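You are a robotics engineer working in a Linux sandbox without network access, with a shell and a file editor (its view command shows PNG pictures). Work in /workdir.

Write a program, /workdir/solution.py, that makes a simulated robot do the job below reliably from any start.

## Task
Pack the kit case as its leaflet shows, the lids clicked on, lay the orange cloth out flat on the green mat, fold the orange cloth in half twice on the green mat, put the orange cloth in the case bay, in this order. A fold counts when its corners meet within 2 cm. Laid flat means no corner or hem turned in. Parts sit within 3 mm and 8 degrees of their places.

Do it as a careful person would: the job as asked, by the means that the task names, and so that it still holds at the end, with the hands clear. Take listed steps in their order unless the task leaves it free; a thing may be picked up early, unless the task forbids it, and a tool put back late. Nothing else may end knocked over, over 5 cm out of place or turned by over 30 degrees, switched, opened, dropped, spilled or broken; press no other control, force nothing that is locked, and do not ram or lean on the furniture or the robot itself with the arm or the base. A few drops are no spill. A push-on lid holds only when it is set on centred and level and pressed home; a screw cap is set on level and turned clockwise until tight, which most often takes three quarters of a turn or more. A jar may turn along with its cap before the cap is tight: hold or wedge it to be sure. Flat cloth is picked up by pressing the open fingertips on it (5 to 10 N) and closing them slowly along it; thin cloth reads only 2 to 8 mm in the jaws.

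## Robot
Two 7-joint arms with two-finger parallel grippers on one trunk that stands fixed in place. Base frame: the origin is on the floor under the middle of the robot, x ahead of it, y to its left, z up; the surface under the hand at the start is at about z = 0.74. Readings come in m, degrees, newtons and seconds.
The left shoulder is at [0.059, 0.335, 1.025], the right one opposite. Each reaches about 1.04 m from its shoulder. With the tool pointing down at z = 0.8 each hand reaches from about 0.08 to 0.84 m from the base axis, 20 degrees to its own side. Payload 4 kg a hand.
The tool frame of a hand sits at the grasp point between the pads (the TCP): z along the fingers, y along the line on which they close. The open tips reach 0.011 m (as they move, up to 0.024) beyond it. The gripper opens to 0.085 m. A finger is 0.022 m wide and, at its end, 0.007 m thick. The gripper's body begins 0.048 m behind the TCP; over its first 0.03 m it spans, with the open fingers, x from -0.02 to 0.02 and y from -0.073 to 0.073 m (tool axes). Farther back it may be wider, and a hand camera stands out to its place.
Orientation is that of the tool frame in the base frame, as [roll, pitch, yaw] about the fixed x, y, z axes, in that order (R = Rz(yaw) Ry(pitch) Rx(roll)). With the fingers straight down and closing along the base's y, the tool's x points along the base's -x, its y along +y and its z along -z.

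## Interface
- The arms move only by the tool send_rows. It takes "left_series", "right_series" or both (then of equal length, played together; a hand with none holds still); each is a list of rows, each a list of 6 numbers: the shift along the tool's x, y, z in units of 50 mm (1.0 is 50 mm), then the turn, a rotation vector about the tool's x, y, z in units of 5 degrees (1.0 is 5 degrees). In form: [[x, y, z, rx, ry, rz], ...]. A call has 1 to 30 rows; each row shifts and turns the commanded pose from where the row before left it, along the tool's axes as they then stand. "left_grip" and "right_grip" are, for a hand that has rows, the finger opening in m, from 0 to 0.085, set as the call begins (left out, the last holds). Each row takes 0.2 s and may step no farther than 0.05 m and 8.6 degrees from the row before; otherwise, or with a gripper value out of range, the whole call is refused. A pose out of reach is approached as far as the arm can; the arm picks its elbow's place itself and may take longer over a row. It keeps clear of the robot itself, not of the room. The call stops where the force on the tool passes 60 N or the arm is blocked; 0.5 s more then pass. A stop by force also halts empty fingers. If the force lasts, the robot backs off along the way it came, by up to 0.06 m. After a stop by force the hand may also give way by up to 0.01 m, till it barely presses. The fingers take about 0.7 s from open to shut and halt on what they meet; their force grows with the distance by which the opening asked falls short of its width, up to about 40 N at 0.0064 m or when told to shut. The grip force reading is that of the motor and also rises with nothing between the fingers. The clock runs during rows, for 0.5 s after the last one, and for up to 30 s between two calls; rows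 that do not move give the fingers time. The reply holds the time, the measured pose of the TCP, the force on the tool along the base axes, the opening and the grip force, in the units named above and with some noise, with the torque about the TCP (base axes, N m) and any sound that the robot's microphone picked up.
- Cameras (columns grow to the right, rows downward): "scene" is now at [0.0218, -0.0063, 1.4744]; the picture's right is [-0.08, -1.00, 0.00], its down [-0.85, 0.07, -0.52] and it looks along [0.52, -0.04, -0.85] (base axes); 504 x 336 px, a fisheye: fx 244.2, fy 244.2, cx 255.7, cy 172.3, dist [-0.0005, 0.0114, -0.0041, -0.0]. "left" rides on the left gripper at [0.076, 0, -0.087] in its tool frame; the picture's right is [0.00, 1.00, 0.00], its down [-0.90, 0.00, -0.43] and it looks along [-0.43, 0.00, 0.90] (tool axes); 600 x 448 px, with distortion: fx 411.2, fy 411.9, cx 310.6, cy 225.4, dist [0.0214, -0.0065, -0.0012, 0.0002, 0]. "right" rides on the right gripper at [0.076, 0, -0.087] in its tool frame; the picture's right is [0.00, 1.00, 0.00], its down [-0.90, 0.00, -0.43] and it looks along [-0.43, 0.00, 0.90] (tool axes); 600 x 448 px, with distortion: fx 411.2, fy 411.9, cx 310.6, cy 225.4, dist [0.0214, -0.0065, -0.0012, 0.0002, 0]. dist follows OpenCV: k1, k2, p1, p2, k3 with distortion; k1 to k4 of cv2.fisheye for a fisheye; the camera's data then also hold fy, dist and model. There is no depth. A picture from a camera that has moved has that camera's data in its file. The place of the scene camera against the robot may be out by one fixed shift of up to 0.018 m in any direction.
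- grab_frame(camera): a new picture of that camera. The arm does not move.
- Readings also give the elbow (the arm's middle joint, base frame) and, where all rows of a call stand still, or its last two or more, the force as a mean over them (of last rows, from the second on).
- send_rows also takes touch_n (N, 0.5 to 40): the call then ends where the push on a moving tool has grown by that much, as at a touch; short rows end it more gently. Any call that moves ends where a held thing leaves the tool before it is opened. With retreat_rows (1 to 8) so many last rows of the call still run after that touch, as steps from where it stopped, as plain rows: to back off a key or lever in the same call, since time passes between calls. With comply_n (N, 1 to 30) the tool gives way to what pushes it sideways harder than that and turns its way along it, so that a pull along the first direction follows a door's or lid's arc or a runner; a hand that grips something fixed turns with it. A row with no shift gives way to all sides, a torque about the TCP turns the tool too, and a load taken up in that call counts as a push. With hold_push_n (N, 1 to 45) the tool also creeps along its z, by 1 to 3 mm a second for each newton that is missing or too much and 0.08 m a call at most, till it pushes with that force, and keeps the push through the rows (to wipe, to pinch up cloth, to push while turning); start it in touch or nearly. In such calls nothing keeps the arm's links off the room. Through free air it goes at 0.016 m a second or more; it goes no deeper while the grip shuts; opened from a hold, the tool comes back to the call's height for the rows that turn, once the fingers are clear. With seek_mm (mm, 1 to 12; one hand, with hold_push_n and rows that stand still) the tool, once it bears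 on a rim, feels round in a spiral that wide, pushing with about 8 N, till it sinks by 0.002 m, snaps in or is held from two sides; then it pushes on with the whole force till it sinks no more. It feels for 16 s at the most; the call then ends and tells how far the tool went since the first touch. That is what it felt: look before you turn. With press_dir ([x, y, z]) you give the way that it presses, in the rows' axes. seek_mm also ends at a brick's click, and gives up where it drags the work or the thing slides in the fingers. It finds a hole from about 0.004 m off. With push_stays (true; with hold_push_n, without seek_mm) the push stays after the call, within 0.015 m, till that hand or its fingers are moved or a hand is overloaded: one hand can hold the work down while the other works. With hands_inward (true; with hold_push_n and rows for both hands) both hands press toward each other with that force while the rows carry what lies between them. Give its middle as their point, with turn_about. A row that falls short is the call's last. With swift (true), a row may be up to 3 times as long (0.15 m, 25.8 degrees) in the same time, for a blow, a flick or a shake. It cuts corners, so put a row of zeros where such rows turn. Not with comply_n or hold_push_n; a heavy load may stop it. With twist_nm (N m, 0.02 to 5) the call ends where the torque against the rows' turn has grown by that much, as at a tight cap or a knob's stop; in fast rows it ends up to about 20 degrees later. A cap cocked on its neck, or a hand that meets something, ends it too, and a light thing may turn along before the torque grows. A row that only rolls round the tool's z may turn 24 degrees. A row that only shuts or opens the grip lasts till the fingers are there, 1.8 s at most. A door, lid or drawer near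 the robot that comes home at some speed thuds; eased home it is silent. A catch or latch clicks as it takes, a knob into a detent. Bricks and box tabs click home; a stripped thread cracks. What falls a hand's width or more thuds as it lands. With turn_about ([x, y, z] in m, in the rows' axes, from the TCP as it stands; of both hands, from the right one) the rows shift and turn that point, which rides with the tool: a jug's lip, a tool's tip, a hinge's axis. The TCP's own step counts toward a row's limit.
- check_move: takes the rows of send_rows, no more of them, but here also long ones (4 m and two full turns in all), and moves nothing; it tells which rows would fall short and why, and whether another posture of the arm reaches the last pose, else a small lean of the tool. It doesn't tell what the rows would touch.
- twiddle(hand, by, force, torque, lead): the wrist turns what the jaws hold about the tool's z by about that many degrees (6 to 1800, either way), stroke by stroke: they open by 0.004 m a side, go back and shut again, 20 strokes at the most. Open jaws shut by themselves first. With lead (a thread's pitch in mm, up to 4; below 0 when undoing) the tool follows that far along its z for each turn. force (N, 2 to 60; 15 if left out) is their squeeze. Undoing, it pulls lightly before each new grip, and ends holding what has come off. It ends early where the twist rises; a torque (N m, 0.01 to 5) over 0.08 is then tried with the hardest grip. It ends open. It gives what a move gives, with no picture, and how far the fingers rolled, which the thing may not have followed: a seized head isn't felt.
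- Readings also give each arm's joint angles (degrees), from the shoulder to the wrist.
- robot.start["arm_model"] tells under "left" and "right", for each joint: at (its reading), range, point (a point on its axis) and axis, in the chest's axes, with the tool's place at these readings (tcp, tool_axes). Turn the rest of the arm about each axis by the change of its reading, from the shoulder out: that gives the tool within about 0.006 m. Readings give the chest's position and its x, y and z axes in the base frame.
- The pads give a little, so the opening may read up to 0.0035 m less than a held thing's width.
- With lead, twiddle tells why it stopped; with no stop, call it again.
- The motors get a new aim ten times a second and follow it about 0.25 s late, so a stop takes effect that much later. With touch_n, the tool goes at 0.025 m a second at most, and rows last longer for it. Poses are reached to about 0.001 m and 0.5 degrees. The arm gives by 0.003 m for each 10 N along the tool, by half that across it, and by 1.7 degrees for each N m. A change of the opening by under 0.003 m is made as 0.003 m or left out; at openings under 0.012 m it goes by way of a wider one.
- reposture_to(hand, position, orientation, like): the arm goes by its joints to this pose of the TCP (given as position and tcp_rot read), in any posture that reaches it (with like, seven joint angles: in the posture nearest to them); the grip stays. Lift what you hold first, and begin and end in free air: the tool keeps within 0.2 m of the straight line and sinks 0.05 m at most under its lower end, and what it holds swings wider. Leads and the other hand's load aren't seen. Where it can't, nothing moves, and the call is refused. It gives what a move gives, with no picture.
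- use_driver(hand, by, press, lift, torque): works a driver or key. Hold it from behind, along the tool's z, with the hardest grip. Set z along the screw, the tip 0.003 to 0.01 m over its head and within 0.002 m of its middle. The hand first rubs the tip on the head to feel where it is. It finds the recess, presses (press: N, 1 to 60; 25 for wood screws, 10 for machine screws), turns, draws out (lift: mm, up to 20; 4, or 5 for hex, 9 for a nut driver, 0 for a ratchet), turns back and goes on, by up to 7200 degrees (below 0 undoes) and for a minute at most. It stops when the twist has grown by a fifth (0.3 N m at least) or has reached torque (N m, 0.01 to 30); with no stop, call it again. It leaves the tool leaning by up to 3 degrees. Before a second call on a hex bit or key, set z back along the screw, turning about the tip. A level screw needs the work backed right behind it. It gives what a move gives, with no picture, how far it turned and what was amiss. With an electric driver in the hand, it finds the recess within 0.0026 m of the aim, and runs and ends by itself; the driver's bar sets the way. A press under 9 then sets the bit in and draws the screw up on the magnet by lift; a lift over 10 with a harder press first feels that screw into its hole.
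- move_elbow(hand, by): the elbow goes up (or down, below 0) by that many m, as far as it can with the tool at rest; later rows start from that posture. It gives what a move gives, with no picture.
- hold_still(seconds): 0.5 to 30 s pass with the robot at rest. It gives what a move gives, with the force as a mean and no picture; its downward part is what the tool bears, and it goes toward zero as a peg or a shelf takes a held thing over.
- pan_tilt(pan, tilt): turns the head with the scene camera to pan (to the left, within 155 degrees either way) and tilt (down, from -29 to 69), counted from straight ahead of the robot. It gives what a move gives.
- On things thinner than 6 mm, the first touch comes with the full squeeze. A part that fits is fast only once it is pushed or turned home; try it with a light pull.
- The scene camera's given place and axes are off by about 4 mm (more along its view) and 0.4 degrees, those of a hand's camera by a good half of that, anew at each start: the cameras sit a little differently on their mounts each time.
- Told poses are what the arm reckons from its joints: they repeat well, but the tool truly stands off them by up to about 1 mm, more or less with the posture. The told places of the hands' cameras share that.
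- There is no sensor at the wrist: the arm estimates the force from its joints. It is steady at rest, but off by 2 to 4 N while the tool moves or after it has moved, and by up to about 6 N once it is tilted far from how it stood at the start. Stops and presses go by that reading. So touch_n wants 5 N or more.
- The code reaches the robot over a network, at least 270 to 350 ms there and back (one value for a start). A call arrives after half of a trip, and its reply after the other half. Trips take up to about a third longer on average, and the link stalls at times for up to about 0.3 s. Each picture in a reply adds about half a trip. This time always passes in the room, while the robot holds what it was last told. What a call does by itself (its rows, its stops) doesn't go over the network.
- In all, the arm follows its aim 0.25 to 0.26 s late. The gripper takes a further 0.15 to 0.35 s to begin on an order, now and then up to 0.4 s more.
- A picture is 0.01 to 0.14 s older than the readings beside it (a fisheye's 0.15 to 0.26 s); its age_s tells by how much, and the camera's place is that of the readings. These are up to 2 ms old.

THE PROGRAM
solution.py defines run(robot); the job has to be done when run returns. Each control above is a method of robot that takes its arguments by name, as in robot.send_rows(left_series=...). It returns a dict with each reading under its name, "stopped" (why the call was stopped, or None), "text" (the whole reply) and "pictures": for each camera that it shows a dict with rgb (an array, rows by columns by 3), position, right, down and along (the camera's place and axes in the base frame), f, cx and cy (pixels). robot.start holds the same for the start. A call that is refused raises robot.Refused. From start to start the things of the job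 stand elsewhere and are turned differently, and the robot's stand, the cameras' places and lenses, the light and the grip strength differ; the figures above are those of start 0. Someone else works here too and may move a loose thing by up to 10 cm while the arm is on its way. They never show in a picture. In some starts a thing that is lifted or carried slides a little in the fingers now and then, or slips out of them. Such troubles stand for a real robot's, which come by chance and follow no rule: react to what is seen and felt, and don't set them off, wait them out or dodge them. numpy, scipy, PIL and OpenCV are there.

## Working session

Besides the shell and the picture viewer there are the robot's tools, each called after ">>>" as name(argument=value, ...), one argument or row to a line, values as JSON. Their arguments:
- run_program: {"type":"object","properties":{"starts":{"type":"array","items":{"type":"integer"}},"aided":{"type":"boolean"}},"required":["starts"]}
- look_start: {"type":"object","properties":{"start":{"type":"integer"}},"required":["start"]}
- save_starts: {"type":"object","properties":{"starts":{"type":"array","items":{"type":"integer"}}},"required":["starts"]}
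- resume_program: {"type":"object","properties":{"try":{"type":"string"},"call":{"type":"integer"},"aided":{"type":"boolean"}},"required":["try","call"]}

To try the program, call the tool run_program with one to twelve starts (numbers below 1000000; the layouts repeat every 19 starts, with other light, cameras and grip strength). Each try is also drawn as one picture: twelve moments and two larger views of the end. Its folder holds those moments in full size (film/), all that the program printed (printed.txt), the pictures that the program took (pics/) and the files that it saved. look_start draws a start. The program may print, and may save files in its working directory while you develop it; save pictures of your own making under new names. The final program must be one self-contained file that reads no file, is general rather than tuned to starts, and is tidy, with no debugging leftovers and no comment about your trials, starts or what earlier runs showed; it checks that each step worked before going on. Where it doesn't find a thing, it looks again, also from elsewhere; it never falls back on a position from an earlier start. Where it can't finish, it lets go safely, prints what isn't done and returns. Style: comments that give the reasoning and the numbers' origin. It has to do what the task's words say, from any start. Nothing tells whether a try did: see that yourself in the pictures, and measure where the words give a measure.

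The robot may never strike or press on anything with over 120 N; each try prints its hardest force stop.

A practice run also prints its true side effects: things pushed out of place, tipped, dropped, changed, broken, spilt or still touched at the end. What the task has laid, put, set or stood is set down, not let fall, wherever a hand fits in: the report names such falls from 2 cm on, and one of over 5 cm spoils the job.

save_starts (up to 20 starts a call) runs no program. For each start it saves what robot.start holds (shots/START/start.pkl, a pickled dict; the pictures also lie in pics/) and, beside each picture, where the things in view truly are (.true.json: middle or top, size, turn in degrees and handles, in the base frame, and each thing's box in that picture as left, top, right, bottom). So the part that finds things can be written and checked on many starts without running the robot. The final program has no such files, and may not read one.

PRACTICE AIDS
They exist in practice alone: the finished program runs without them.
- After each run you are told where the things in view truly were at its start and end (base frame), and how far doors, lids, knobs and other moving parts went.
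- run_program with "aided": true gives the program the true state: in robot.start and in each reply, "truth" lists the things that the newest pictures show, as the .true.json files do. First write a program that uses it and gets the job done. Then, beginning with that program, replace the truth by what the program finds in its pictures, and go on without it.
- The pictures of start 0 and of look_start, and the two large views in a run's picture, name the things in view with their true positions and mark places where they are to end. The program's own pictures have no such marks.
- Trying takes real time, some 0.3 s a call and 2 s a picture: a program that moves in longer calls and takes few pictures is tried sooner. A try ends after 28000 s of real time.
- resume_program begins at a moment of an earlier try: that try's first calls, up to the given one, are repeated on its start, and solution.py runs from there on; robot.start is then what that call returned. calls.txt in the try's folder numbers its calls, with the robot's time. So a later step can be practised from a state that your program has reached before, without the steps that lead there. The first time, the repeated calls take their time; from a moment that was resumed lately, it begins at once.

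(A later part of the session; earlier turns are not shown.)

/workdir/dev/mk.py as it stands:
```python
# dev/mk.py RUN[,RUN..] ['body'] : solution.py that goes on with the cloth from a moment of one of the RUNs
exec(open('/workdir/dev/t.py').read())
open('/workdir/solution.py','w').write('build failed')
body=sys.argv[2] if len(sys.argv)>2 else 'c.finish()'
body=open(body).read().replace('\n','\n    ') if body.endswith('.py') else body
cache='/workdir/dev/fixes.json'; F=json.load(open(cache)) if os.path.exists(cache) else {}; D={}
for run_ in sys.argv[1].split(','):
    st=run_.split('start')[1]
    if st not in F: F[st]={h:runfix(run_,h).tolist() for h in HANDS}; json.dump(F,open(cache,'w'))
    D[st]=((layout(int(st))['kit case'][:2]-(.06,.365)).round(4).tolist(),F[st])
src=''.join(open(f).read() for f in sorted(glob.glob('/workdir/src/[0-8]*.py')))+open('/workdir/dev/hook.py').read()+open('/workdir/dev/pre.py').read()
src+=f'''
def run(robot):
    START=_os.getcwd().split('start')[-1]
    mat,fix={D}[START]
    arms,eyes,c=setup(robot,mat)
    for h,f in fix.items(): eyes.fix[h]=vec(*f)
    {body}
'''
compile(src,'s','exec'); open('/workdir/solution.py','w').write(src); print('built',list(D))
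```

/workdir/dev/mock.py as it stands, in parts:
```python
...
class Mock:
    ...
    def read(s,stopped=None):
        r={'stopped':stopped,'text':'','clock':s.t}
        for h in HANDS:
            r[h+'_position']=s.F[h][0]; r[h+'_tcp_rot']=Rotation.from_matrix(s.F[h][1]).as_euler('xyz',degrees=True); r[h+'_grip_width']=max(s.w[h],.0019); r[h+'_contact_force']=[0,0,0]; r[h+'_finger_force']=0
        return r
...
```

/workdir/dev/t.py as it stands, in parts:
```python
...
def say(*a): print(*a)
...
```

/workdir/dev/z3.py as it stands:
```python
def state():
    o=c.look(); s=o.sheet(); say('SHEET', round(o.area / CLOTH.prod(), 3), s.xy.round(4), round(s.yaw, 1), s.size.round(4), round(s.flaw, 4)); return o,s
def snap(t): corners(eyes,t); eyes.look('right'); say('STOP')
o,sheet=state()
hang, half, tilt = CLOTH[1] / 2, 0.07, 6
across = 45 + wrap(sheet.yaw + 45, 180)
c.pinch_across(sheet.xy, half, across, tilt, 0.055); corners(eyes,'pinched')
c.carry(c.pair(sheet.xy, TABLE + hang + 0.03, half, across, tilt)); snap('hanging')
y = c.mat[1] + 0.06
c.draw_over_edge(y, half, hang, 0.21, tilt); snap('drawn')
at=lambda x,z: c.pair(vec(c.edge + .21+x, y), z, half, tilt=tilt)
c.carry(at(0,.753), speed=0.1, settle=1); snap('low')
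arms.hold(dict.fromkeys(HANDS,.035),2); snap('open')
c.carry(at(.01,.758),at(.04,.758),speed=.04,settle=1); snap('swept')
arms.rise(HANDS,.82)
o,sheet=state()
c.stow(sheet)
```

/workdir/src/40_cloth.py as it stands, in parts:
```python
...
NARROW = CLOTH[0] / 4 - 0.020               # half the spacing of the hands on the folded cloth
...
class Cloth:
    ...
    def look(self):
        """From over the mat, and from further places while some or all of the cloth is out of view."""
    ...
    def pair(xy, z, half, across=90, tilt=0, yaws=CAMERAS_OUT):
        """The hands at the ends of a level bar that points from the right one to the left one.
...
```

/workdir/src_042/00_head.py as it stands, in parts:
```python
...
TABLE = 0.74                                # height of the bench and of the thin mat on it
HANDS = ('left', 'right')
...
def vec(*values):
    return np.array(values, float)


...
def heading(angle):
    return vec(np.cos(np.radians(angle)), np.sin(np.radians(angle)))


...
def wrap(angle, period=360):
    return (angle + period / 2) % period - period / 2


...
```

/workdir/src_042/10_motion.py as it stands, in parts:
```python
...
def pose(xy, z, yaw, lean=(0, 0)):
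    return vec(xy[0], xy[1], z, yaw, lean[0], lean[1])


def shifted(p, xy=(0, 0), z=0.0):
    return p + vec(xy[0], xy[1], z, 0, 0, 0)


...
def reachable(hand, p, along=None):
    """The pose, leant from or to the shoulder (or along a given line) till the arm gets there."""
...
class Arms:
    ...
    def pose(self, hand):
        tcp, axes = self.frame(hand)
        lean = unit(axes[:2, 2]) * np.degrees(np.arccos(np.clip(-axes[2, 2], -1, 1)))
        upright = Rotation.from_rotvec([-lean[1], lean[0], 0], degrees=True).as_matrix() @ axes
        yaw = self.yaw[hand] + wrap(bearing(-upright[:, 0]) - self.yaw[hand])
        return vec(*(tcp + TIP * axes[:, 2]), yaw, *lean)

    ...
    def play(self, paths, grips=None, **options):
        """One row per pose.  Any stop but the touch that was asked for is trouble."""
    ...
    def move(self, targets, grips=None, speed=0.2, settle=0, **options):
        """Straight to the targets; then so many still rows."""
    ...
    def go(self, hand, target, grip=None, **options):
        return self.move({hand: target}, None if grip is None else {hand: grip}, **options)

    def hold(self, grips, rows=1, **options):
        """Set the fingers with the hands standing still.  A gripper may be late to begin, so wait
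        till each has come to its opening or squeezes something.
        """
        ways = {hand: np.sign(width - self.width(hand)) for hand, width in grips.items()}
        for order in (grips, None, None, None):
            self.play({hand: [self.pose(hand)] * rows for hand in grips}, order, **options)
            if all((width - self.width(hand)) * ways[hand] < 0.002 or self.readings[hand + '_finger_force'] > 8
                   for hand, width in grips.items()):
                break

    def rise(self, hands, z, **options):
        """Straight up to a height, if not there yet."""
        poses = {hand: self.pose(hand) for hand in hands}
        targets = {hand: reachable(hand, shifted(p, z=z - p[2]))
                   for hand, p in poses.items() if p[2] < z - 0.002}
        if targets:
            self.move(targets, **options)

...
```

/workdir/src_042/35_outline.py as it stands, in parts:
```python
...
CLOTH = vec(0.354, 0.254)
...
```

```bash
cd /workdir
for s in 57 58 60 63 65 71 73; do echo == $s; python dev/cl.py 042_start$s | grep -E "SHEET|BAY|GRIP" | tail -6 | cut -c1-200; done
```

```text
== 57
    GRIP [0.0022, 0.0022]
291 618/1298 SHEET 0.505 [ 0.4684 -0.1503] 3.7 [0.258 0.1761] 0.0042 | 601,-228,2 346,-247,2 343,-240,1 599,-230,1 0.51 0.754
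    GRIP [0.0033, 0.003]
308 658/1429 SHEET 0.265 [ 0.4515 -0.1553] -89.6 [0.182 0.1311] 0.0057 | 411,-249,2 388,-241,4 386,-243,3 400,-245,1 0.27 0.764
    GRIP [0.0044, 0.0056]
331 707/1611 BAY | 570,49,9 565,52,13 564,50,12 570,49,10 0.26 0.761
== 58
    GRIP [0.0023, 0.0023]
299 631/1392 SHEET 0.516 [ 0.5659 -0.0997] 10.1 [0.2593 0.1789] 0.0044 | 705,-166,2 456,-211,2 455,-204,1 706,-162,1 0.51 0.754
    GRIP [0.0036, 0.0052]
316 668/1535 SHEET 0.26 [ 0.5523 -0.1082] 89.3 [0.1807 0.1293] 0.0059 | 505,-200,1 488,-193,4 489,-194,3 493,-193,1 0.26 0.759
    GRIP [0.0057, 0.006]
339 719/1700 BAY | 660,108,7 659,108,12 653,108,10 656,107,9 0.26 0.765
== 60
    GRIP [0.0027, 0.0027]
361 739/1626 SHEET 0.524 [ 0.4659 -0.0491] 12.6 [0.2621 0.1802] 0.0054 | 614,-104,1 362,-162,1 356,-166,2 607,-110,3 0.52 0.753
    GRIP [0.0035, 0.0035]
378 776/1774 SHEET 0.263 [ 0.4531 -0.0591] 89.8 [0.1797 0.1311] 0.0036 | 391,-146,1 392,-148,2 388,-149,3 413,-151,1 0.26 0.759
    GRIP [0.0043, 0.0047]
401 824/1989 BAY | 557,151,7 568,142,7 565,141,9 575,151,7 0.27 0.762
== 63
    GRIP [0.0025, 0.0025]
343 738/1688 SHEET 0.505 [ 0.4711 -0.2032] -0.8 [0.2578 0.1757] 0.005 | 339,-280,1 596,-287,1 599,-291,2 342,-289,1 0.52 0.755
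    GRIP [0.002, 0.0032]
362 780/1850 SHEET 0.245 [ 0.4547 -0.2003] 84.4 [0.181 0.1239] 0.0127 | 390,-278,2 397,-284,2 407,-288,1 384,-279,2 0.25 0.771
    GRIP [0.0035, 0.004]
385 830/2026 BAY | 567,7,8 565,17,8 567,10,7 565,6,9 0.25 0.774
== 65
    GRIP [0.0023, 0.0023]
280 586/1340 SHEET 0.512 [ 0.6131 -0.0502] 16.2 [0.2581 0.1787] 0.0045 | 512,-160,7 757,-96,1 760,-99,2 516,-170,2 0.5 0.756
    GRIP [0.0031, 0.0031]
297 624/1480 SHEET 0.259 [ 0.6038 -0.0553] 89.8 [0.1816 0.128 ] 0.0055 | 541,-139,6 557,-147,2 562,-150,1 543,-142,6 0.26 0.767
    GRIP [0.0035, 0.0047]
320 676/1661 BAY | 721,161,11 740,151,9 740,151,7 716,162,12 0.26 0.766
== 71
293 623/1319 SHEET 1.009 [ 0.6535 -0.1197] 88.3 [0.3547 0.2558] 0.003 | 519,-293,1 776,-301,3 788,53,4 533,55,10 1.0 0.75
304 647/1368 SHEET 1.01 [ 0.6034 -0.115 ] 1.0 [0.3546 0.2562] 0.0032 | 425,9,1 430,-246,3 781,-242,3 777,13,10 0.98 0.75
    GRIP [0.0028, 0.0028]
320 690/1478 SHEET 0.522 [ 0.5656 -0.0502] 14.6 [0.2604 0.1804] 0.0066 | 715,-97,1 466,-164,1 463,-169,4 709,-101,12 0.52 0.755
    GRIP [0.0031, 0.0031]
339 736/1636 SHEET 0.271 [ 0.5531 -0.0532] 88.3 [0.1896 0.1304] 0.0128 | 493,-121,1 492,-142,1 487,-146,3 503,-126,1 0.27 0.768
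== 73
241 495/932 SHEET 0.987 [ 0.5082 -0.2165] 2.7 [0.3517 0.2531] 0.0089 | 687,-338,2 678,-83,1 327,-99,5 347,-351,2 0.98 0.757
255 527/1010 SHEET 1.011 [ 0.5038 -0.2139] -0.0 [0.3547 0.2564] 0.0036 | 682,-342,2 682,-88,1 328,-86,5 329,-341,2 0.98 0.75
    GRIP [0.0026, 0.0026]
273 574/1135 SHEET 0.507 [ 0.4683 -0.1531] 3.0 [0.2583 0.177 ] 0.0063 | 343,-248,3 599,-232,2 603,-230,1 347,-242,1 0.51 0.761
    GRIP [0.0032, 0.0026]
295 622/1300 SHEET 0.279 [ 0.4515 -0.1595] -89.2 [0.184 0.1372] 0.0166 | 399,-257,5 401,-242,1 368,-224,2 397,-248,1 0.28 0.763
```

```bash
cd /workdir; python - <<'E'
p='src/10_motion.py'; s=open(p).read()
old=s[s.index("        ways = {hand: np.sign(width - self.width(hand))"):s.index("    def rise(")]
new='''        ways = {hand: np.sign(width - self.width(hand)) for hand, width in grips.items()}
        for order in (grips, None, None, None):
            before = {hand: self.width(hand) for hand in grips}
            self.play({hand: [self.pose(hand)] * rows for hand in grips}, order, **options)
            if all((width - self.width(hand)) * ways[hand] < 0.002
                   or self.readings[hand + '_finger_force'] > (8 if abs(self.width(hand) - before[hand]) < 0.001 else 25)
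                   for hand, width in grips.items()):
                break

'''
open(p,'w').write(s.replace(old,new))
E
cat > dev/z4.py <<'E'
def state():
    o=c.look(); s=o.sheet(); say('SHEET', round(o.area / CLOTH.prod(), 3), s.xy.round(4), round(s.yaw, 1), s.size.round(4), round(s.flaw, 4)); return o,s
def C(): eyes.look('scene'); return vec(*TRUTH['orange cloth']['own_corners'])
o,sheet=state()
along=wrap(sheet.yaw,180); across=along+90; way=heading(along)
arms.move({hand: reachable(hand, p) for hand, p in c.pair(sheet.xy, 0.90, NARROW + 0.04, across, 10).items()}, speed=0.24)
for F,opening,stages in [(9,.055,(.04,.025,.009)),(16,.055,(.009,)),(9,.04,(.009,)),(16,.04,(.009,)),(5,.04,(.009,)),(9,.055,(.009,)),(25,.055,(.009,))]:
    C0=C(); mid=C0[:,:2].mean(0)@way-sheet.xy@way
    spots=c.pair(sheet.xy+mid*way, TABLE, .07, across, 6)
    arms.move({hand: shifted(p, z=0.02) for hand, p in spots.items()},dict.fromkeys(HANDS,opening))
    for hand, p in spots.items(): arms.go(hand, shifted(p, z=-0.01), speed=0.025, touch_n=5)
    arms.play({hand: [arms.pose(hand)] * 4 for hand in HANDS}, hold_push_n=F)
    out=[]
    def note():
        d=(C()-C0)[:,:2]@way*1000; out.append('w%.1f/%.1f far %.0f,%.0f near %.0f,%.0f'%(arms.width('left')*1e3,arms.width('right')*1e3,*-d[[0,3]],*d[[1,2]]))
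    for w in stages:
        arms.hold(dict.fromkeys(spots, w), 2, hold_push_n=F); note()
    arms.hold(dict.fromkeys(spots, 0), 2); note()
    low={hand:arms.pose(hand) for hand in HANDS}
    arms.move({hand: shifted(p, z=0.015) for hand,p in low.items()}, speed=0.05); note(); eyes.look('right'); say('STOP')
    say('NOTE',F,opening,' | '.join(out))
    arms.move(low,speed=.05)
    arms.hold(dict.fromkeys(spots, opening+.005), 3, hold_push_n=9)
    arms.rise(HANDS,.79,speed=.1)
state()
E
python dev/mk.py 042_start57 dev/z4.py
```

```text
built ['57']
```

>>> resume_program(
  try="042_start57",
  call=292,
  aided=true,
)

```text
start 57: the program ran to its end; ended at 793 s after 118 calls; force stops 0; side effects: none; picture: runs/046_start57/film.png
truly, at the start (base frame, m): red parts pot middle [0.435, 0.073, 0.761], turned -96.0 degrees; yellow parts pot middle [0.439, 0.249, 0.761], turned -89.0 degrees; blue parts pot middle [0.419, 0.152, 0.761], turned -117.0 degrees; dark pusher middle [0.341, 0.055, 0.768], turned -179.0 degrees; red pot lid middle [0.346, 0.214, 0.748], turned 1.0 degrees; yellow pot lid middle [0.42, -0.093, 0.748], turned -145.0 degrees; blue pot lid middle [0.358, 0.3, 0.748], turned 106.0 degrees; orange cloth middle [0.657, -0.2, 0.758], its own corners [[0.542, -0.182, 0.741], [0.614, -0.3, 0.741], [0.774, -0.268, 0.741], [0.694, -0.141, 0.741]], 33% lying open; green mat top [0.535, -0.215, 0.74], turned -90.0 degrees; case bay top [0.621, 0.15, 0.746], turned -90.0 degrees; kit case middle [0.595, 0.15, 0.755], turned -90.0 degrees; black lock pack middle [0.495, 0.42, 0.748], turned -86.0 degrees; red lock pack middle [0.605, 0.42, 0.748], turned -93.0 degrees
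truly, at the end (base frame, m): red parts pot middle [0.506, 0.233, 0.767], turned -164.0 degrees; yellow parts pot middle [0.506, 0.173, 0.767], turned 171.0 degrees; blue parts pot middle [0.506, 0.113, 0.767], turned -176.0 degrees; dark pusher middle [0.506, 0.058, 0.774], turned -179.0 degrees; red pot lid middle [0.506, 0.233, 0.79], turned 1.0 degrees; yellow pot lid middle [0.506, 0.173, 0.79], turned -144.0 degrees; blue pot lid middle [0.506, 0.113, 0.79], turned 106.0 degrees; orange cloth middle [0.47, -0.156, 0.746], its own corners [[0.575, -0.226, 0.741], [0.372, -0.239, 0.742], [0.359, -0.235, 0.741], [0.591, -0.215, 0.741]], 41% lying open; green mat top [0.535, -0.215, 0.74], turned -90.0 degrees; case bay top [0.621, 0.149, 0.746], turned -90.0 degrees; black lock pack middle [0.495, 0.42, 0.748], turned -86.0 degrees; brown mailer right inner wall middle [0.555, 0.521, 0.741], turned to 0.0 degrees (shut 90.0, open 0.0); red lock pack middle [0.605, 0.42, 0.748], turned -93.0 degrees; brown mailer right front ear middle [0.468, 0.6, 0.741], turned to -0.0 degrees (shut 90.0, open 0.0); brown mailer right outer wall middle [0.555, 0.59, 0.741], turned to -0.0 degrees (shut 90.0, open 0.0); kit case middle [0.595, 0.149, 0.755], turned -90.0 degrees
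truly, parts that move: brown mailer right inner wall turns from 90 (shut) to 0 (open) degrees: 0 at the start, 0 to 0 on the way, 0 at the end; brown mailer right front ear turns from 90 (shut) to 0 (open) degrees: -0 at the start, -0 to -0 on the way, -0 at the end; brown mailer right outer wall turns from 90 (shut) to 0 (open) degrees: -0 at the start, -0 to -0 on the way, -0 at the end
```

```bash
cd /workdir; grep -E "NOTE|SHEET" runs/046_start57/log.txt | cut -c1-300; python dev/cl.py 046_start57 3 s >/dev/null
```

```text
SHEET 0.516 [ 0.4668 -0.1498] 3.5 [0.2594 0.179 ] 0.0043
NOTE 9 0.055 w38.1/36.6 far 8,8 near 11,11 | w24.4/24.1 far 15,15 near 17,17 | w6.3/10.0 far 24,19 near 27,21 | w3.3/4.1 far 24,19 near 31,22 | w3.3/4.1 far 25,20 near 32,23
NOTE 16 0.055 w11.5/5.6 far 25,21 near 29,29 | w3.3/3.7 far 25,21 near 28,29 | w3.3/3.7 far 26,21 near 21,22
NOTE 9 0.04 w7.0/8.1 far 12,12 near 19,18 | w3.7/3.7 far 14,13 near 20,18 | w3.7/3.7 far 19,16 near 17,15
NOTE 16 0.04 w8.5/8.1 far 11,11 near 21,21 | w3.7/3.7 far 14,14 near 22,21 | w3.7/3.7 far 20,18 near 17,17
NOTE 5 0.04 w6.3/6.7 far 14,13 near 18,17 | w3.3/3.7 far 17,15 near 17,16 | w3.3/3.7 far 21,19 near 18,16
NOTE 9 0.055 w6.3/6.3 far 24,19 near 25,21 | w3.3/3.3 far 25,20 near 28,22 | w3.3/3.3 far 24,20 near 19,16
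NOTE 25 0.055 w9.2/9.2 far 20,23 near 28,30 | w3.3/3.3 far 27,29 near 31,31 | w3.3/3.3 far 30,29 near 27,27
SHEET 0.396 [ 0.471  -0.1518] 3.5 [0.2097 0.1733] 0.019
```

View /workdir/v/a.png

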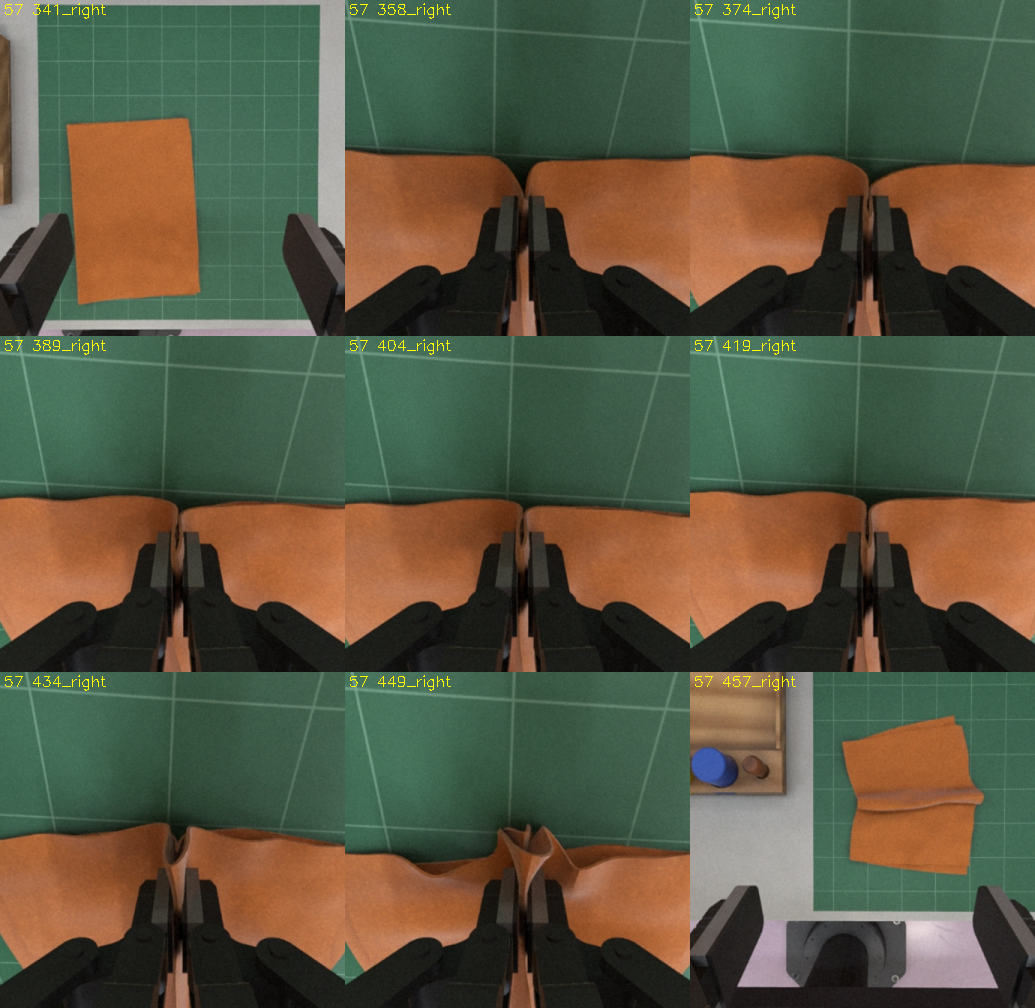

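```bash
cd /workdir
cat dev/t16.py; for s in 60 61 62 67 68; do echo == $s; python dev/cl.py 042_start$s | grep -E "SHEET|FLAWS" | awk '/SHEET/{n++; printf "%d ", n-1} {print}' | tail -n +9 | cut -c1-170 | grep -A1 -E "SHEET (0.9|1.0)"; done
```

```text
# dev/t16.py cols px size run:k ... : top-down crops round the cloth at SHEET state k (negative from the end; a:b ranges)
exec(open('/workdir/dev/ds.py').read())
def top(d,px,size):
    v=V(d['file']); mid=prep(d)[2].middle; P=Plan(mid-size/2,mid+size/2-1e-6,size/px)
    im=np.dstack([P.of(v,v.rgb[...,k]) for k in(2,1,0)]).astype(np.uint8)[::-1,::-1].copy()
    im=np.clip(im*(225/np.percentile(im,97)),0,255).astype(np.uint8)
    for k,q in enumerate(d['C']):
        u=tuple((px-1-P.cell(q[:2])).round().astype(int).tolist()); cv2.circle(im,u,2,(255,255,0),1); cv2.putText(im,f'{k}',(u[0]+3,u[1]+10),0,.33,(255,255,255),1)
    cv2.putText(im,f"{d['run'][9:]}.{d['k']}",(2,12),0,.45,(0,255,255),1); return im
D=dataset(); ims=[]; px=int(sys.argv[2])
for a in sys.argv[4:]:
    r,k=a.split('/'); L=[d for d in D if d['run'].startswith(r.split('_')[0]) and d['run'].endswith('start'+r.split('_')[1])]
    for d in eval(f'L[{k}]') if ':' in k else [L[int(i)] for i in k.split(',')]: ims.append(top(d,px,float(sys.argv[3])))
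mont(ims,int(sys.argv[1]),1,size=(px,px))
== 60
8 293 592/1274 SHEET 0.997 [ 0.5572 -0.1019] -89.3 [0.3531 0.2546] 0.0072 | 680,79,1 424,65,2 429,-281,1 685,-275,1 1.0 0.753
    FLAWS [(-89, 6), (1, 3), (91, 2), (-179, 2), (-44, 7), (46, 1), (136, 4), (-134, 1)] [-114.  161.   67.    0.] 3
9 307 618/1328 SHEET 0.985 [ 0.5449 -0.0862] -86.8 [0.3522 0.2517] 0.0068 | 653,97,1 405,82,4 423,-267,1 680,-256,1 0.97 0.749
    FLAWS [(-87, 3), (3, 4), (93, 2), (-177, 5), (-42, 0), (48, 3), (138, 2), (-132, 7)] [-114.  161.   67.    0.] 3
10 318 641/1374 SHEET 0.983 [ 0.5071 -0.1144] -2.0 [0.3507 0.252 ] 0.0075 | 330,9,1 328,-238,3 676,-252,1 684,4,1 0.98 0.75
    FLAWS [(-2, 5), (88, 4), (178, 3), (-92, 3), (43, 0), (133, 1), (-137, 4), (-47, 7)] [ -27. -112.  154.   87.] 3
11 330 665/1425 SHEET 0.965 [ 0.4905 -0.0972] -2.1 [0.347 0.2489] 0.0116 | 311,34,2 317,-218,2 660,-235,1 663,21,1 0.95 0.754
    FLAWS [(-2, 11), (88, 6), (178, 7), (-92, 5), (43, 6), (133, 1), (-137, 7), (-47, 0)] [ -27. -112.  154.   87.] 3
12 343 693/1507 SHEET 1.015 [ 0.5059 -0.1176] 1.5 [0.3557 0.2567] 0.0029 | 325,6,1 333,-251,3 687,-243,1 679,12,1 1.0 0.746
    FLAWS [(1, 2), (91, 2), (-179, 1), (-89, 1), (46, 3), (136, 1), (-134, 3), (-44, 1)] [ -25. -110.  156.   89.    0.] 3
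== 61
12 381 822/2222 SHEET 0.992 [ 0.6058 -0.165 ] -88.5 [0.3515 0.2546] 0.0127 | 729,15,1 476,-8,1 484,-342,9 734,-339,1 0.99 0.752
    FLAWS [(-88, 4), (2, 2), (92, 3), (-178, 2), (-43, 13), (47, 4), (137, 5), (-133, 1)] [-180.  -91.    0.] 2
13 395 849/2263 SHEET 0.975 [ 0.5903 -0.1477] -86.2 [0.3492 0.2513] 0.0049 | 700,34,2 453,14,1 475,-326,8 725,-315,1 0.96 0.751
    FLAWS [(-86, 5), (4, 3), (94, 5), (-176, 4), (-41, 4), (49, 2), (139, 4), (-131, 4)] [-180.  -91.    0.] 2
--
15 421 902/2351 SHEET 0.9 [ 0.5494 -0.1581] -88.8 [0.3328 0.2468] 0.0217 | 659,28,1 412,-27,1 420,-324,8 671,-325,1 0.89 0.766
    FLAWS [(-89, 21), (1, 21), (91, 21), (-179, 7), (-44, 22), (46, 3), (136, 6), (-134, 8)] [176. -94.  -4.] 2
16 432 926/2398 SHEET 0.943 [ 0.5463 -0.1682] 8.1 [0.3461 0.2466] 0.0116 | 739,-268,1 689,-25,1 356,-72,8 404,-315,1 0.94 0.756
    FLAWS [(8, 9), (98, 7), (-172, 8), (-82, 7), (53, 12), (143, 1), (-127, 10), (-37, 1)] [ 85. 174. -95.] 2
17 446 959/2470 SHEET 0.991 [ 0.5547 -0.169 ] 1.7 [0.3522 0.2534] 0.0078 | 735,-291,1 722,-42,1 378,-48,7 384,-301,1 0.98 0.751
    FLAWS [(2, 3), (92, 2), (-178, 3), (-88, 1), (47, 4), (137, 1), (-133, 8), (-43, 1)] [  77.  166. -103.    0.] 2
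18 458 983/2509 SHEET 0.969 [ 0.5745 -0.154 ] 0.5 [0.3465 0.252 ] 0.0068 | 750,-274,1 744,-26,1 408,-28,7 401,-281,1 0.96 0.751
    FLAWS [(1, 8), (91, 6), (-179, 8), (-89, 5), (46, 2), (136, 6), (-134, 3), (-44, 5)] [  77.  166. -103.    0.] 2
== 62
8 268 551/1207 SHEET 1.004 [ 0.6556 -0.1145] 1.1 [0.3548 0.2554] 0.0093 | 838,-241,1 828,8,1 479,9,1 483,-245,1 1.0 0.749
    FLAWS [(1, 3), (91, 2), (-179, 4), (-89, 2), (46, 4), (136, 0), (-134, 9), (-44, 4)] [172. -92.   0.] 2
9 280 575/1258 SHEET 0.975 [ 0.68 -0.098] 0.2 [0.3481 0.2524] 0.0085 | 859,-217,1 852,26,1 513,31,1 505,-224,1 0.97 0.752
    FLAWS [(0, 6), (90, 5), (-180, 6), (-90, 4), (45, 3), (135, 9), (-135, 4), (-45, 7)] [172. -92.   0.] 2
10 292 600/1318 SHEET 0.944 [ 0.7036 -0.1147] 1.4 [0.3407 0.2526] 0.0229 | 886,-239,1 874,-9,1 529,8,1 540,-247,1 0.95 0.755
    FLAWS [(1, 13), (91, 4), (-179, 13), (-89, 13), (46, 3), (136, 1), (-134, 23), (-44, 1)] [172. -92.   0.] 2
11 305 625/1371 SHEET 0.919 [ 0.6605 -0.1203] 85.3 [0.3237 0.2551] 0.0158 | 812,18,1 572,64,1 524,-280,1 780,-284,1 0.93 0.767
    FLAWS [(85, 30), (175, 10), (-95, 30), (-5, 9), (130, 10), (-140, 9), (-50, 14), (40, 4)] [-99.  -3.  89.] 2
12 316 649/1418 SHEET 0.976 [ 0.6618 -0.1105] 1.5 [0.3513 0.2513] 0.0123 | 845,-234,1 825,13,1 486,12,1 491,-243,1 0.96 0.752
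    FLAWS [(1, 3), (91, 3), (-179, 7), (-89, 6), (46, 3), (136, 1), (-134, 12), (-44, 2)] [171. -93.  -1.] 2
13 328 675/1471 SHEET 0.976 [ 0.6836 -0.0955] 0.8 [0.3477 0.2526] 0.0059 | 861,-216,1 856,29,1 514,30,1 511,-225,1 0.96 0.75
    FLAWS [(1, 6), (91, 4), (-179, 6), (-89, 4), (46, 2), (136, 6), (-134, 4), (-44, 6)] [171. -93.  -1.] 2
== 67
9 338 724/1844 SHEET 1.0 [ 0.7051 -0.0625] -89.3 [0.3534 0.2551] 0.0118 | 830,116,2 581,102,1 579,-238,3 832,-235,4 1.0 0.751
    FLAWS [(-89, 4), (1, 2), (91, 2), (-179, 2), (-44, 12), (46, 3), (136, 3), (-134, 2)] [176.  84.   0.] 2
10 352 751/1900 SHEET 0.958 [ 0.6996 -0.0538] -87.9 [0.3464 0.251 ] 0.0108 | 807,131,1 565,116,1 574,-224,3 829,-220,4 0.95 0.753
    FLAWS [(-88, 8), (2, 7), (92, 8), (-178, 8), (-43, 0), (47, 7), (137, 2), (-133, 11)] [176.  84.   0.] 2
11 366 779/1955 SHEET 0.974 [ 0.7141 -0.0382] -88.3 [0.3478 0.2517] 0.0083 | 834,145,17 588,133,1 593,-217,3 844,-201,4 0.97 0.757
    FLAWS [(-88, 7), (2, 4), (92, 6), (-178, 2), (-43, 5), (47, 1), (137, 7), (-133, 6)] [176.  84.   0.] 2
12 377 803/2003 SHEET 0.98 [ 0.6524 -0.0665] -0.7 [0.3483 0.2527] 0.0088 | 477,62,15 478,-186,1 829,-193,3 821,58,4 0.97 0.755
    FLAWS [(-1, 7), (89, 4), (179, 6), (-91, 1), (44, 6), (134, 0), (-136, 7), (-46, 2)] [-96. 173.  88.] 2
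== 68
7 284 614/1493 SHEET 0.957 [ 0.7065 -0.1379] -88.7 [0.3494 0.252 ] 0.0217 | 825,-302,11 591,-298,18 576,32,1 831,37,1 0.96 0.762
    FLAWS [(-89, 5), (1, 5), (91, 8), (-179, 18), (-44, 2), (46, 18), (136, 11), (-134, 2)] [-142.  -92.    0.] 2
8 295 640/1549 SHEET 0.952 [ 0.6508 -0.114 ] 1.8 [0.3468 0.2515] 0.0177 | 490,-246,7 492,-10,15 823,17,1 826,-236,1 0.95 0.757
    FLAWS [(2, 7), (92, 13), (-178, 7), (-88, 13), (47, 4), (137, 4), (-133, 1), (-43, 18)] [127. 177. -91.] 2
9 308 667/1599 SHEET 0.962 [ 0.653 -0.1102] -88.1 [0.3467 0.2539] 0.0161 | 520,46,6 760,52,16 786,-282,1 532,-286,1 0.96 0.758
    FLAWS [(-88, 7), (2, 15), (92, 7), (-178, 9), (-43, 8), (47, 4), (137, 1), (-133, 16)] [ 35.  85. 177.] 2
10 319 692/1650 SHEET 0.977 [ 0.651 -0.1125] -1.6 [0.3529 0.2535] 0.0178 | 481,-229,10 498,7,16 832,10,1 823,-245,1 0.96 0.76
    FLAWS [(-2, 7), (88, 16), (178, 1), (-92, 7), (43, 6), (133, 3), (-137, 0), (-47, 15)] [123. 173. -95.] 2
11 332 718/1705 SHEET 0.97 [ 0.6515 -0.1099] -89.0 [0.35 0.2536] 0.0188 | 524,49,7 763,51,16 782,-284,1 528,-287,1 0.96 0.758
    FLAWS [(-89, 7), (1, 16), (91, 4), (-179, 8), (-44, 10), (46, 3), (136, 1), (-134, 15)] [ 34.  85. 177.] 2
12 343 742/1751 SHEET 0.974 [ 0.6515 -0.1136] -1.3 [0.352 0.253] 0.0193 | 483,-229,10 498,8,16 830,9,1 825,-246,1 0.97 0.76
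    FLAWS [(-1, 5), (89, 18), (179, 2), (-91, 5), (44, 8), (134, 1), (-136, 3), (-46, 14)] [124. 174. -94.] 2
13 357 773/1837 SHEET 0.994 [ 0.6556 -0.1148] 1.2 [0.3528 0.2547] 0.0104 | 485,-243,6 492,0,15 831,15,1 834,-238,1 0.97 0.756
    FLAWS [(1, 5), (91, 3), (-179, 2), (-89, 6), (46, 3), (136, 4), (-134, 1), (-44, 10)] [125. 175. -93.   0.] 3
14 369 799/1886 SHEET 0.982 [ 0.6383 -0.0978] 1.2 [0.3515 0.2526] 0.0092 | 466,-218,5 473,19,23 809,32,1 818,-221,1 0.97 0.763
    FLAWS [(1, 3), (91, 9), (-179, 3), (-89, 3), (46, 9), (136, 2), (-134, 4), (-44, 0)] [125. 175. -93.   0.] 3
15 382 827/1937 SHEET 0.98 [ 0.6528 -0.1122] -88.3 [0.3489 0.2534] 0.0076 | 528,56,5 767,57,22 785,-281,1 532,-292,1 0.98 0.762
    FLAWS [(-88, 5), (2, 7), (92, 5), (-178, 1), (-43, 8), (47, 3), (137, 4), (-133, 5)] [ 34.  84. 176. -91.] 3
16 396 853/1991 SHEET 0.958 [ 0.6461 -0.1008] -87.3 [0.3449 0.2513] 0.0121 | 509,70,6 750,65,21 780,-269,1 527,-275,1 0.95 0.761
    FLAWS [(-87, 9), (3, 3), (93, 9), (-177, 8), (-42, 5), (48, 5), (138, 1), (-132, 12)] [ 34.  84. 176. -91.] 3
17 407 879/2041 SHEET 0.96 [ 0.658 -0.1138] 1.8 [0.3456 0.2507] 0.0127 | 831,20,7 823,-220,22 484,-244,1 486,6,1 0.94 0.762
    FLAWS [(2, 8), (92, 8), (-178, 8), (-88, 3), (47, 0), (137, 12), (-133, 6), (-43, 6)] [-59.  -9.  83. 176.] 3
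18 421 911/2117 SHEET 0.992 [ 0.6559 -0.1102] -1.0 [0.3508 0.2549] 0.0096 | 836,13,6 818,-231,20 478,-236,1 486,19,1 0.98 0.76
    FLAWS [(-1, 3), (89, 4), (179, 3), (-91, 1), (44, 1), (134, 10), (-136, 1), (-46, 5)] [-61. -10.  81. 174.   0.] 3
19 433 939/2169 SHEET 0.982 [ 0.6773 -0.1269] -0.9 [0.3504 0.2525] 0.0057 | 855,-11,6 841,-252,23 505,-255,1 505,0,1 0.96 0.763
    FLAWS [(-1, 4), (89, 3), (179, 4), (-91, 6), (44, 4), (134, 2), (-136, 5), (-46, 3)] [-61. -10.  81. 174.   0.] 3
```

```bash
cd /workdir; python dev/t16.py 3 400 0.42 042_60/8,9,12 042_61/12,13,17 042_62/8,9 042_67/9,10 042_68/13,19
```

```text
(no output)
```

View /workdir/v/a.png

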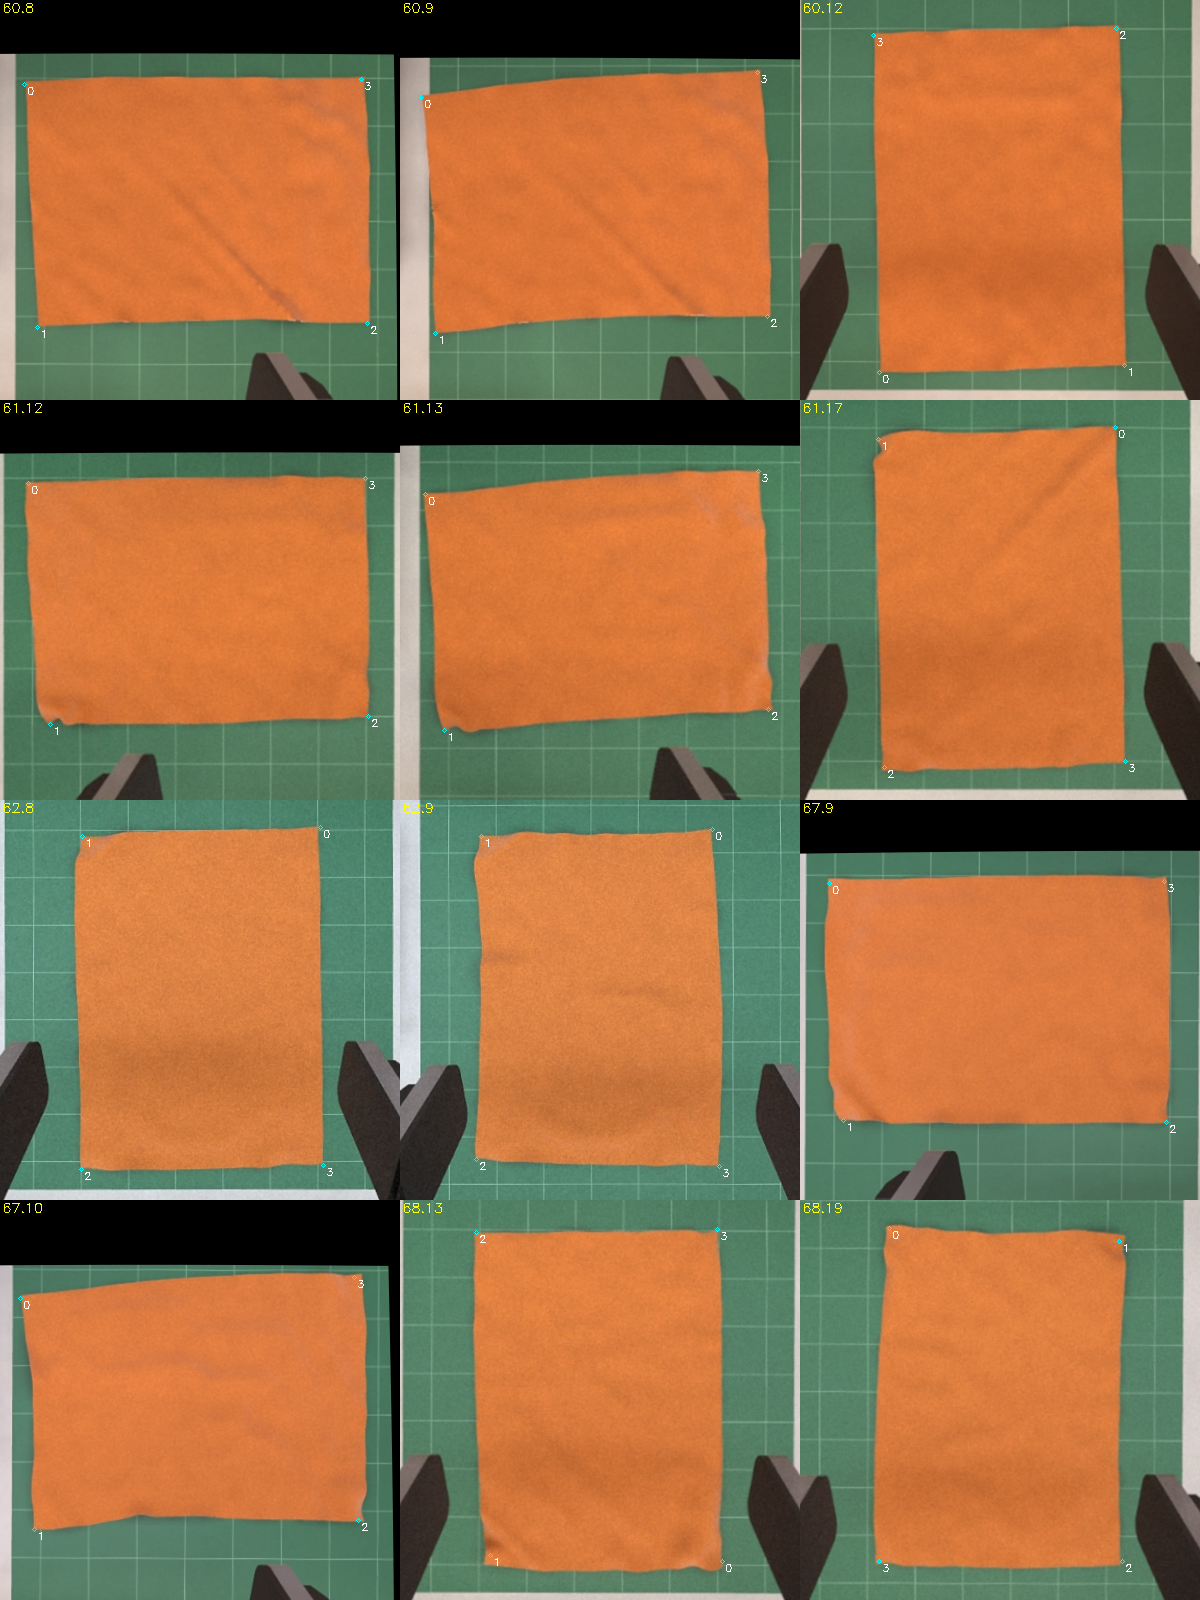

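```bash
cd /workdir
grep -n -B14 -A8 "arm was blocked" runs/042_start69/log.txt | cut -c1-260 | head -60; echo; for s in 57 58 60 61 62 63 65 67 68 69 71 73; do echo -n "$s: "; grep -E "^(SPAN|SHEET)" runs/042_start$s/log.txt | grep -A1 SPAN | grep -v '^--' | awk '{if($1=="SPAN") printf "%s %s %s -> ",$2,$3,$4; else printf "%s | ",$2}'; echo; done
```

```text
258-183 r 0.6418 -0.1816 0.7529 -153 0 -0 F -1.0 0.4 0.2 w 0.0032 21.8 q 8 55 -11 70 11 54 5 t 357.5 544  
259-GRIP [0.0032]
260-184 r 0.6418 -0.1813 0.7527 -153 -11 37 F -1.4 0.7 1.3 w 0.0032 21.7 q -17 70 -31 58 -6 67 31 t 359.5 554  
261-185 l 0.6069 -0.1339 0.8240 184 3 -1 F 1.2 1.5 -0.7 w 0.0464 0.0 q -128 -73 -111 28 -62 90 -29 t 363.8 567  
262-186 pic left 219_left [[0.604, -0.088, 0.743], [0.65, -0.214, 0.741], [0.692, -0.195, 0.741], [0.712, -0.036, 0.742]] 0.23 0.806
263-CORNER left [ 0.602  -0.0869] -91 0.79
264-187 l 0.6010 -0.1277 0.7602 179 0 0 F 3.2 0.2 0.3 w 0.0464 0.0 q -130 -78 -113 27 -63 89 -23 t 365.9 576  
265-188 l 0.6016 -0.1266 0.7403 179 0 -0 F 1.3 -1.3 1.0 w 0.0464 0.4 q -129 -79 -113 30 -64 87 -22 t 368.1 586 {'touch_n': 5} ["stopped in row 7 (left hand): the force on the tool changed by as much as was asked; the commanded pose now lies on the row's line, 
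266-189 l 0.6022 -0.1279 0.7425 179 0 -0 F 1.2 -1.2 6.4 w 0.0092 0.9 q -129 -79 -113 30 -64 87 -21 t 370.1 594 {'hold_push_n': 7} 
267-190 l 0.6022 -0.1288 0.7428 179 0 -1 F 1.7 -1.8 5.9 w 0.0024 14.6 q -129 -79 -113 30 -64 87 -21 t 376.2 620  
268-191 l 0.6018 -0.1268 0.7518 179 0 -0 F 0.6 -0.5 -1.3 w 0.0024 14.3 q -129 -79 -113 29 -64 88 -22 t 377.5 625  
269-GRIP [0.0024]
270-192 l 0.4524 -0.0623 1.1107 141 -1 -16 F 0.0 -32.6 0.4 w 0.0024 33.3 q -114 -37 -108 57 -54 102 26 t 381.6 646  
271-192 r 0.4563 -0.1697 1.1112 -188 -0 16 F 0.8 34.7 -0.5 w 0.0032 22.0 q -8 13 -24 78 -10 85 -22 t 381.6 646  
272:193 l 0.4446 -0.0655 1.1236 139 -2 -23 F 1.6 -6.7 -0.5 w 0.0024 32.7 q -114 -35 -106 62 -58 102 30 t 385.3 661 {'touch_n': 5} ['stopped in row 14 (left hand): the arm was blocked; the commanded pose is now the measured one']
273-193 r 0.4506 -0.1666 1.1241 -189 -1 22 F 0.1 6.7 0.5 w 0.0027 19.8 q -12 13 -23 78 -16 86 -18 t 385.3 661 {'touch_n': 5} 
274:TROUBLE stopped in row 14 (left hand): the arm was blocked; the commanded pose is now the measured one
275-194 l 0.6608 -0.0612 0.7651 138 -0 -12 F 1.6 -22.9 0.0 w 0.0024 33.2 q -137 -75 -117 40 -71 83 36 t 389.2 681  
276-194 r 0.6640 -0.1664 0.7635 -188 0 12 F 0.5 23.2 -0.3 w 0.0027 20.7 q 1 57 -16 66 2 54 -19 t 389.2 681  
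277-195 l 0.6591 -0.0643 0.7663 138 -0 -12 F 0.6 -0.6 -2.0 w 0.0304 0.1 q -137 -74 -117 41 -71 83 36 t 392.1 691  
278-195 r 0.6630 -0.1632 0.7650 -188 0 12 F -0.8 -0.6 0.5 w 0.0296 0.2 q 1 56 -16 67 1 54 -19 t 392.1 691  
279-196 l 0.6781 -0.0416 0.8354 140 0 -10 F 1.4 0.3 -0.6 w 0.0304 0.0 q -142 -71 -115 30 -68 91 29 t 394.0 696  
280-196 r 0.6758 -0.1847 0.8347 -188 0 10 F -1.2 0.3 0.6 w 0.0296 0.1 q 1 53 -14 60 2 65 -19 t 394.0 696  
281-197 l 0.3997 0.3993 1.0016 180 0 0 F 1.4 2.0 -0.4 w 0.0853 0.1 q -133 -36 -81 101 -35 85 57 t 397.6 700  
282-197 r 0.5644 -0.1140 1.0602 -180 25 0 F -0.4 0.3 0.1 w 0.0848 0.1 q 22 16 -10 85 18 57 -39 t 397.6 700  

57: 0.161 [0.0022, 0.003] -> 0.708 | 
58: 0.119 [0.0016, 0.0036] -> 0.546 | 
60: 0.128 [0.0023, 0.0031] -> 0.507 | 
61: 0.136 [0.003, 0.0037] -> 0.223 | 0.194 [0.0048, 0.0044] -> 0.303 | 0.196 [0.0037, 0.0019] -> 0.209 | 0.148 [0.0022, 0.0033] -> 0.376 | 0.288 [0.0022, 0.0022] -> 0.607 | 
62: 0.134 [0.0032, 0.0025] -> 0.662 | 
63: 0.142 [0.0032, 0.0027] -> 0.454 | 0.285 [0.002, 0.0032] -> 0.601 | 
65: 0.178 [0.0031, 0.0031] -> 0.386 | 0.208 [0.0031, 0.0027] -> 0.763 | 
67: 0.126 [0.0035, 0.0031] -> 0.434 | 0.136 [0.0027, 0.0039] -> 0.318 | 0.295 [0.0039, 0.0027] -> 0.499 | 0.256 [0.0023, 0.0027] -> 0.754 | 
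68: 0.122 [0.0064, 0.0039] -> 0.302 | 0.121 [0.0036, 0.0031] -> 0.292 | 0.195 [0.0048, 0.0036] -> 0.548 | 
69: 0.152 [0.0048, 0.0024] -> 0.728 | 
71: 0.195 [0.0025, 0.002] -> 0.64 | 
73: 0.114 [0.0019, 0.0029] -> 0.804 | 
```

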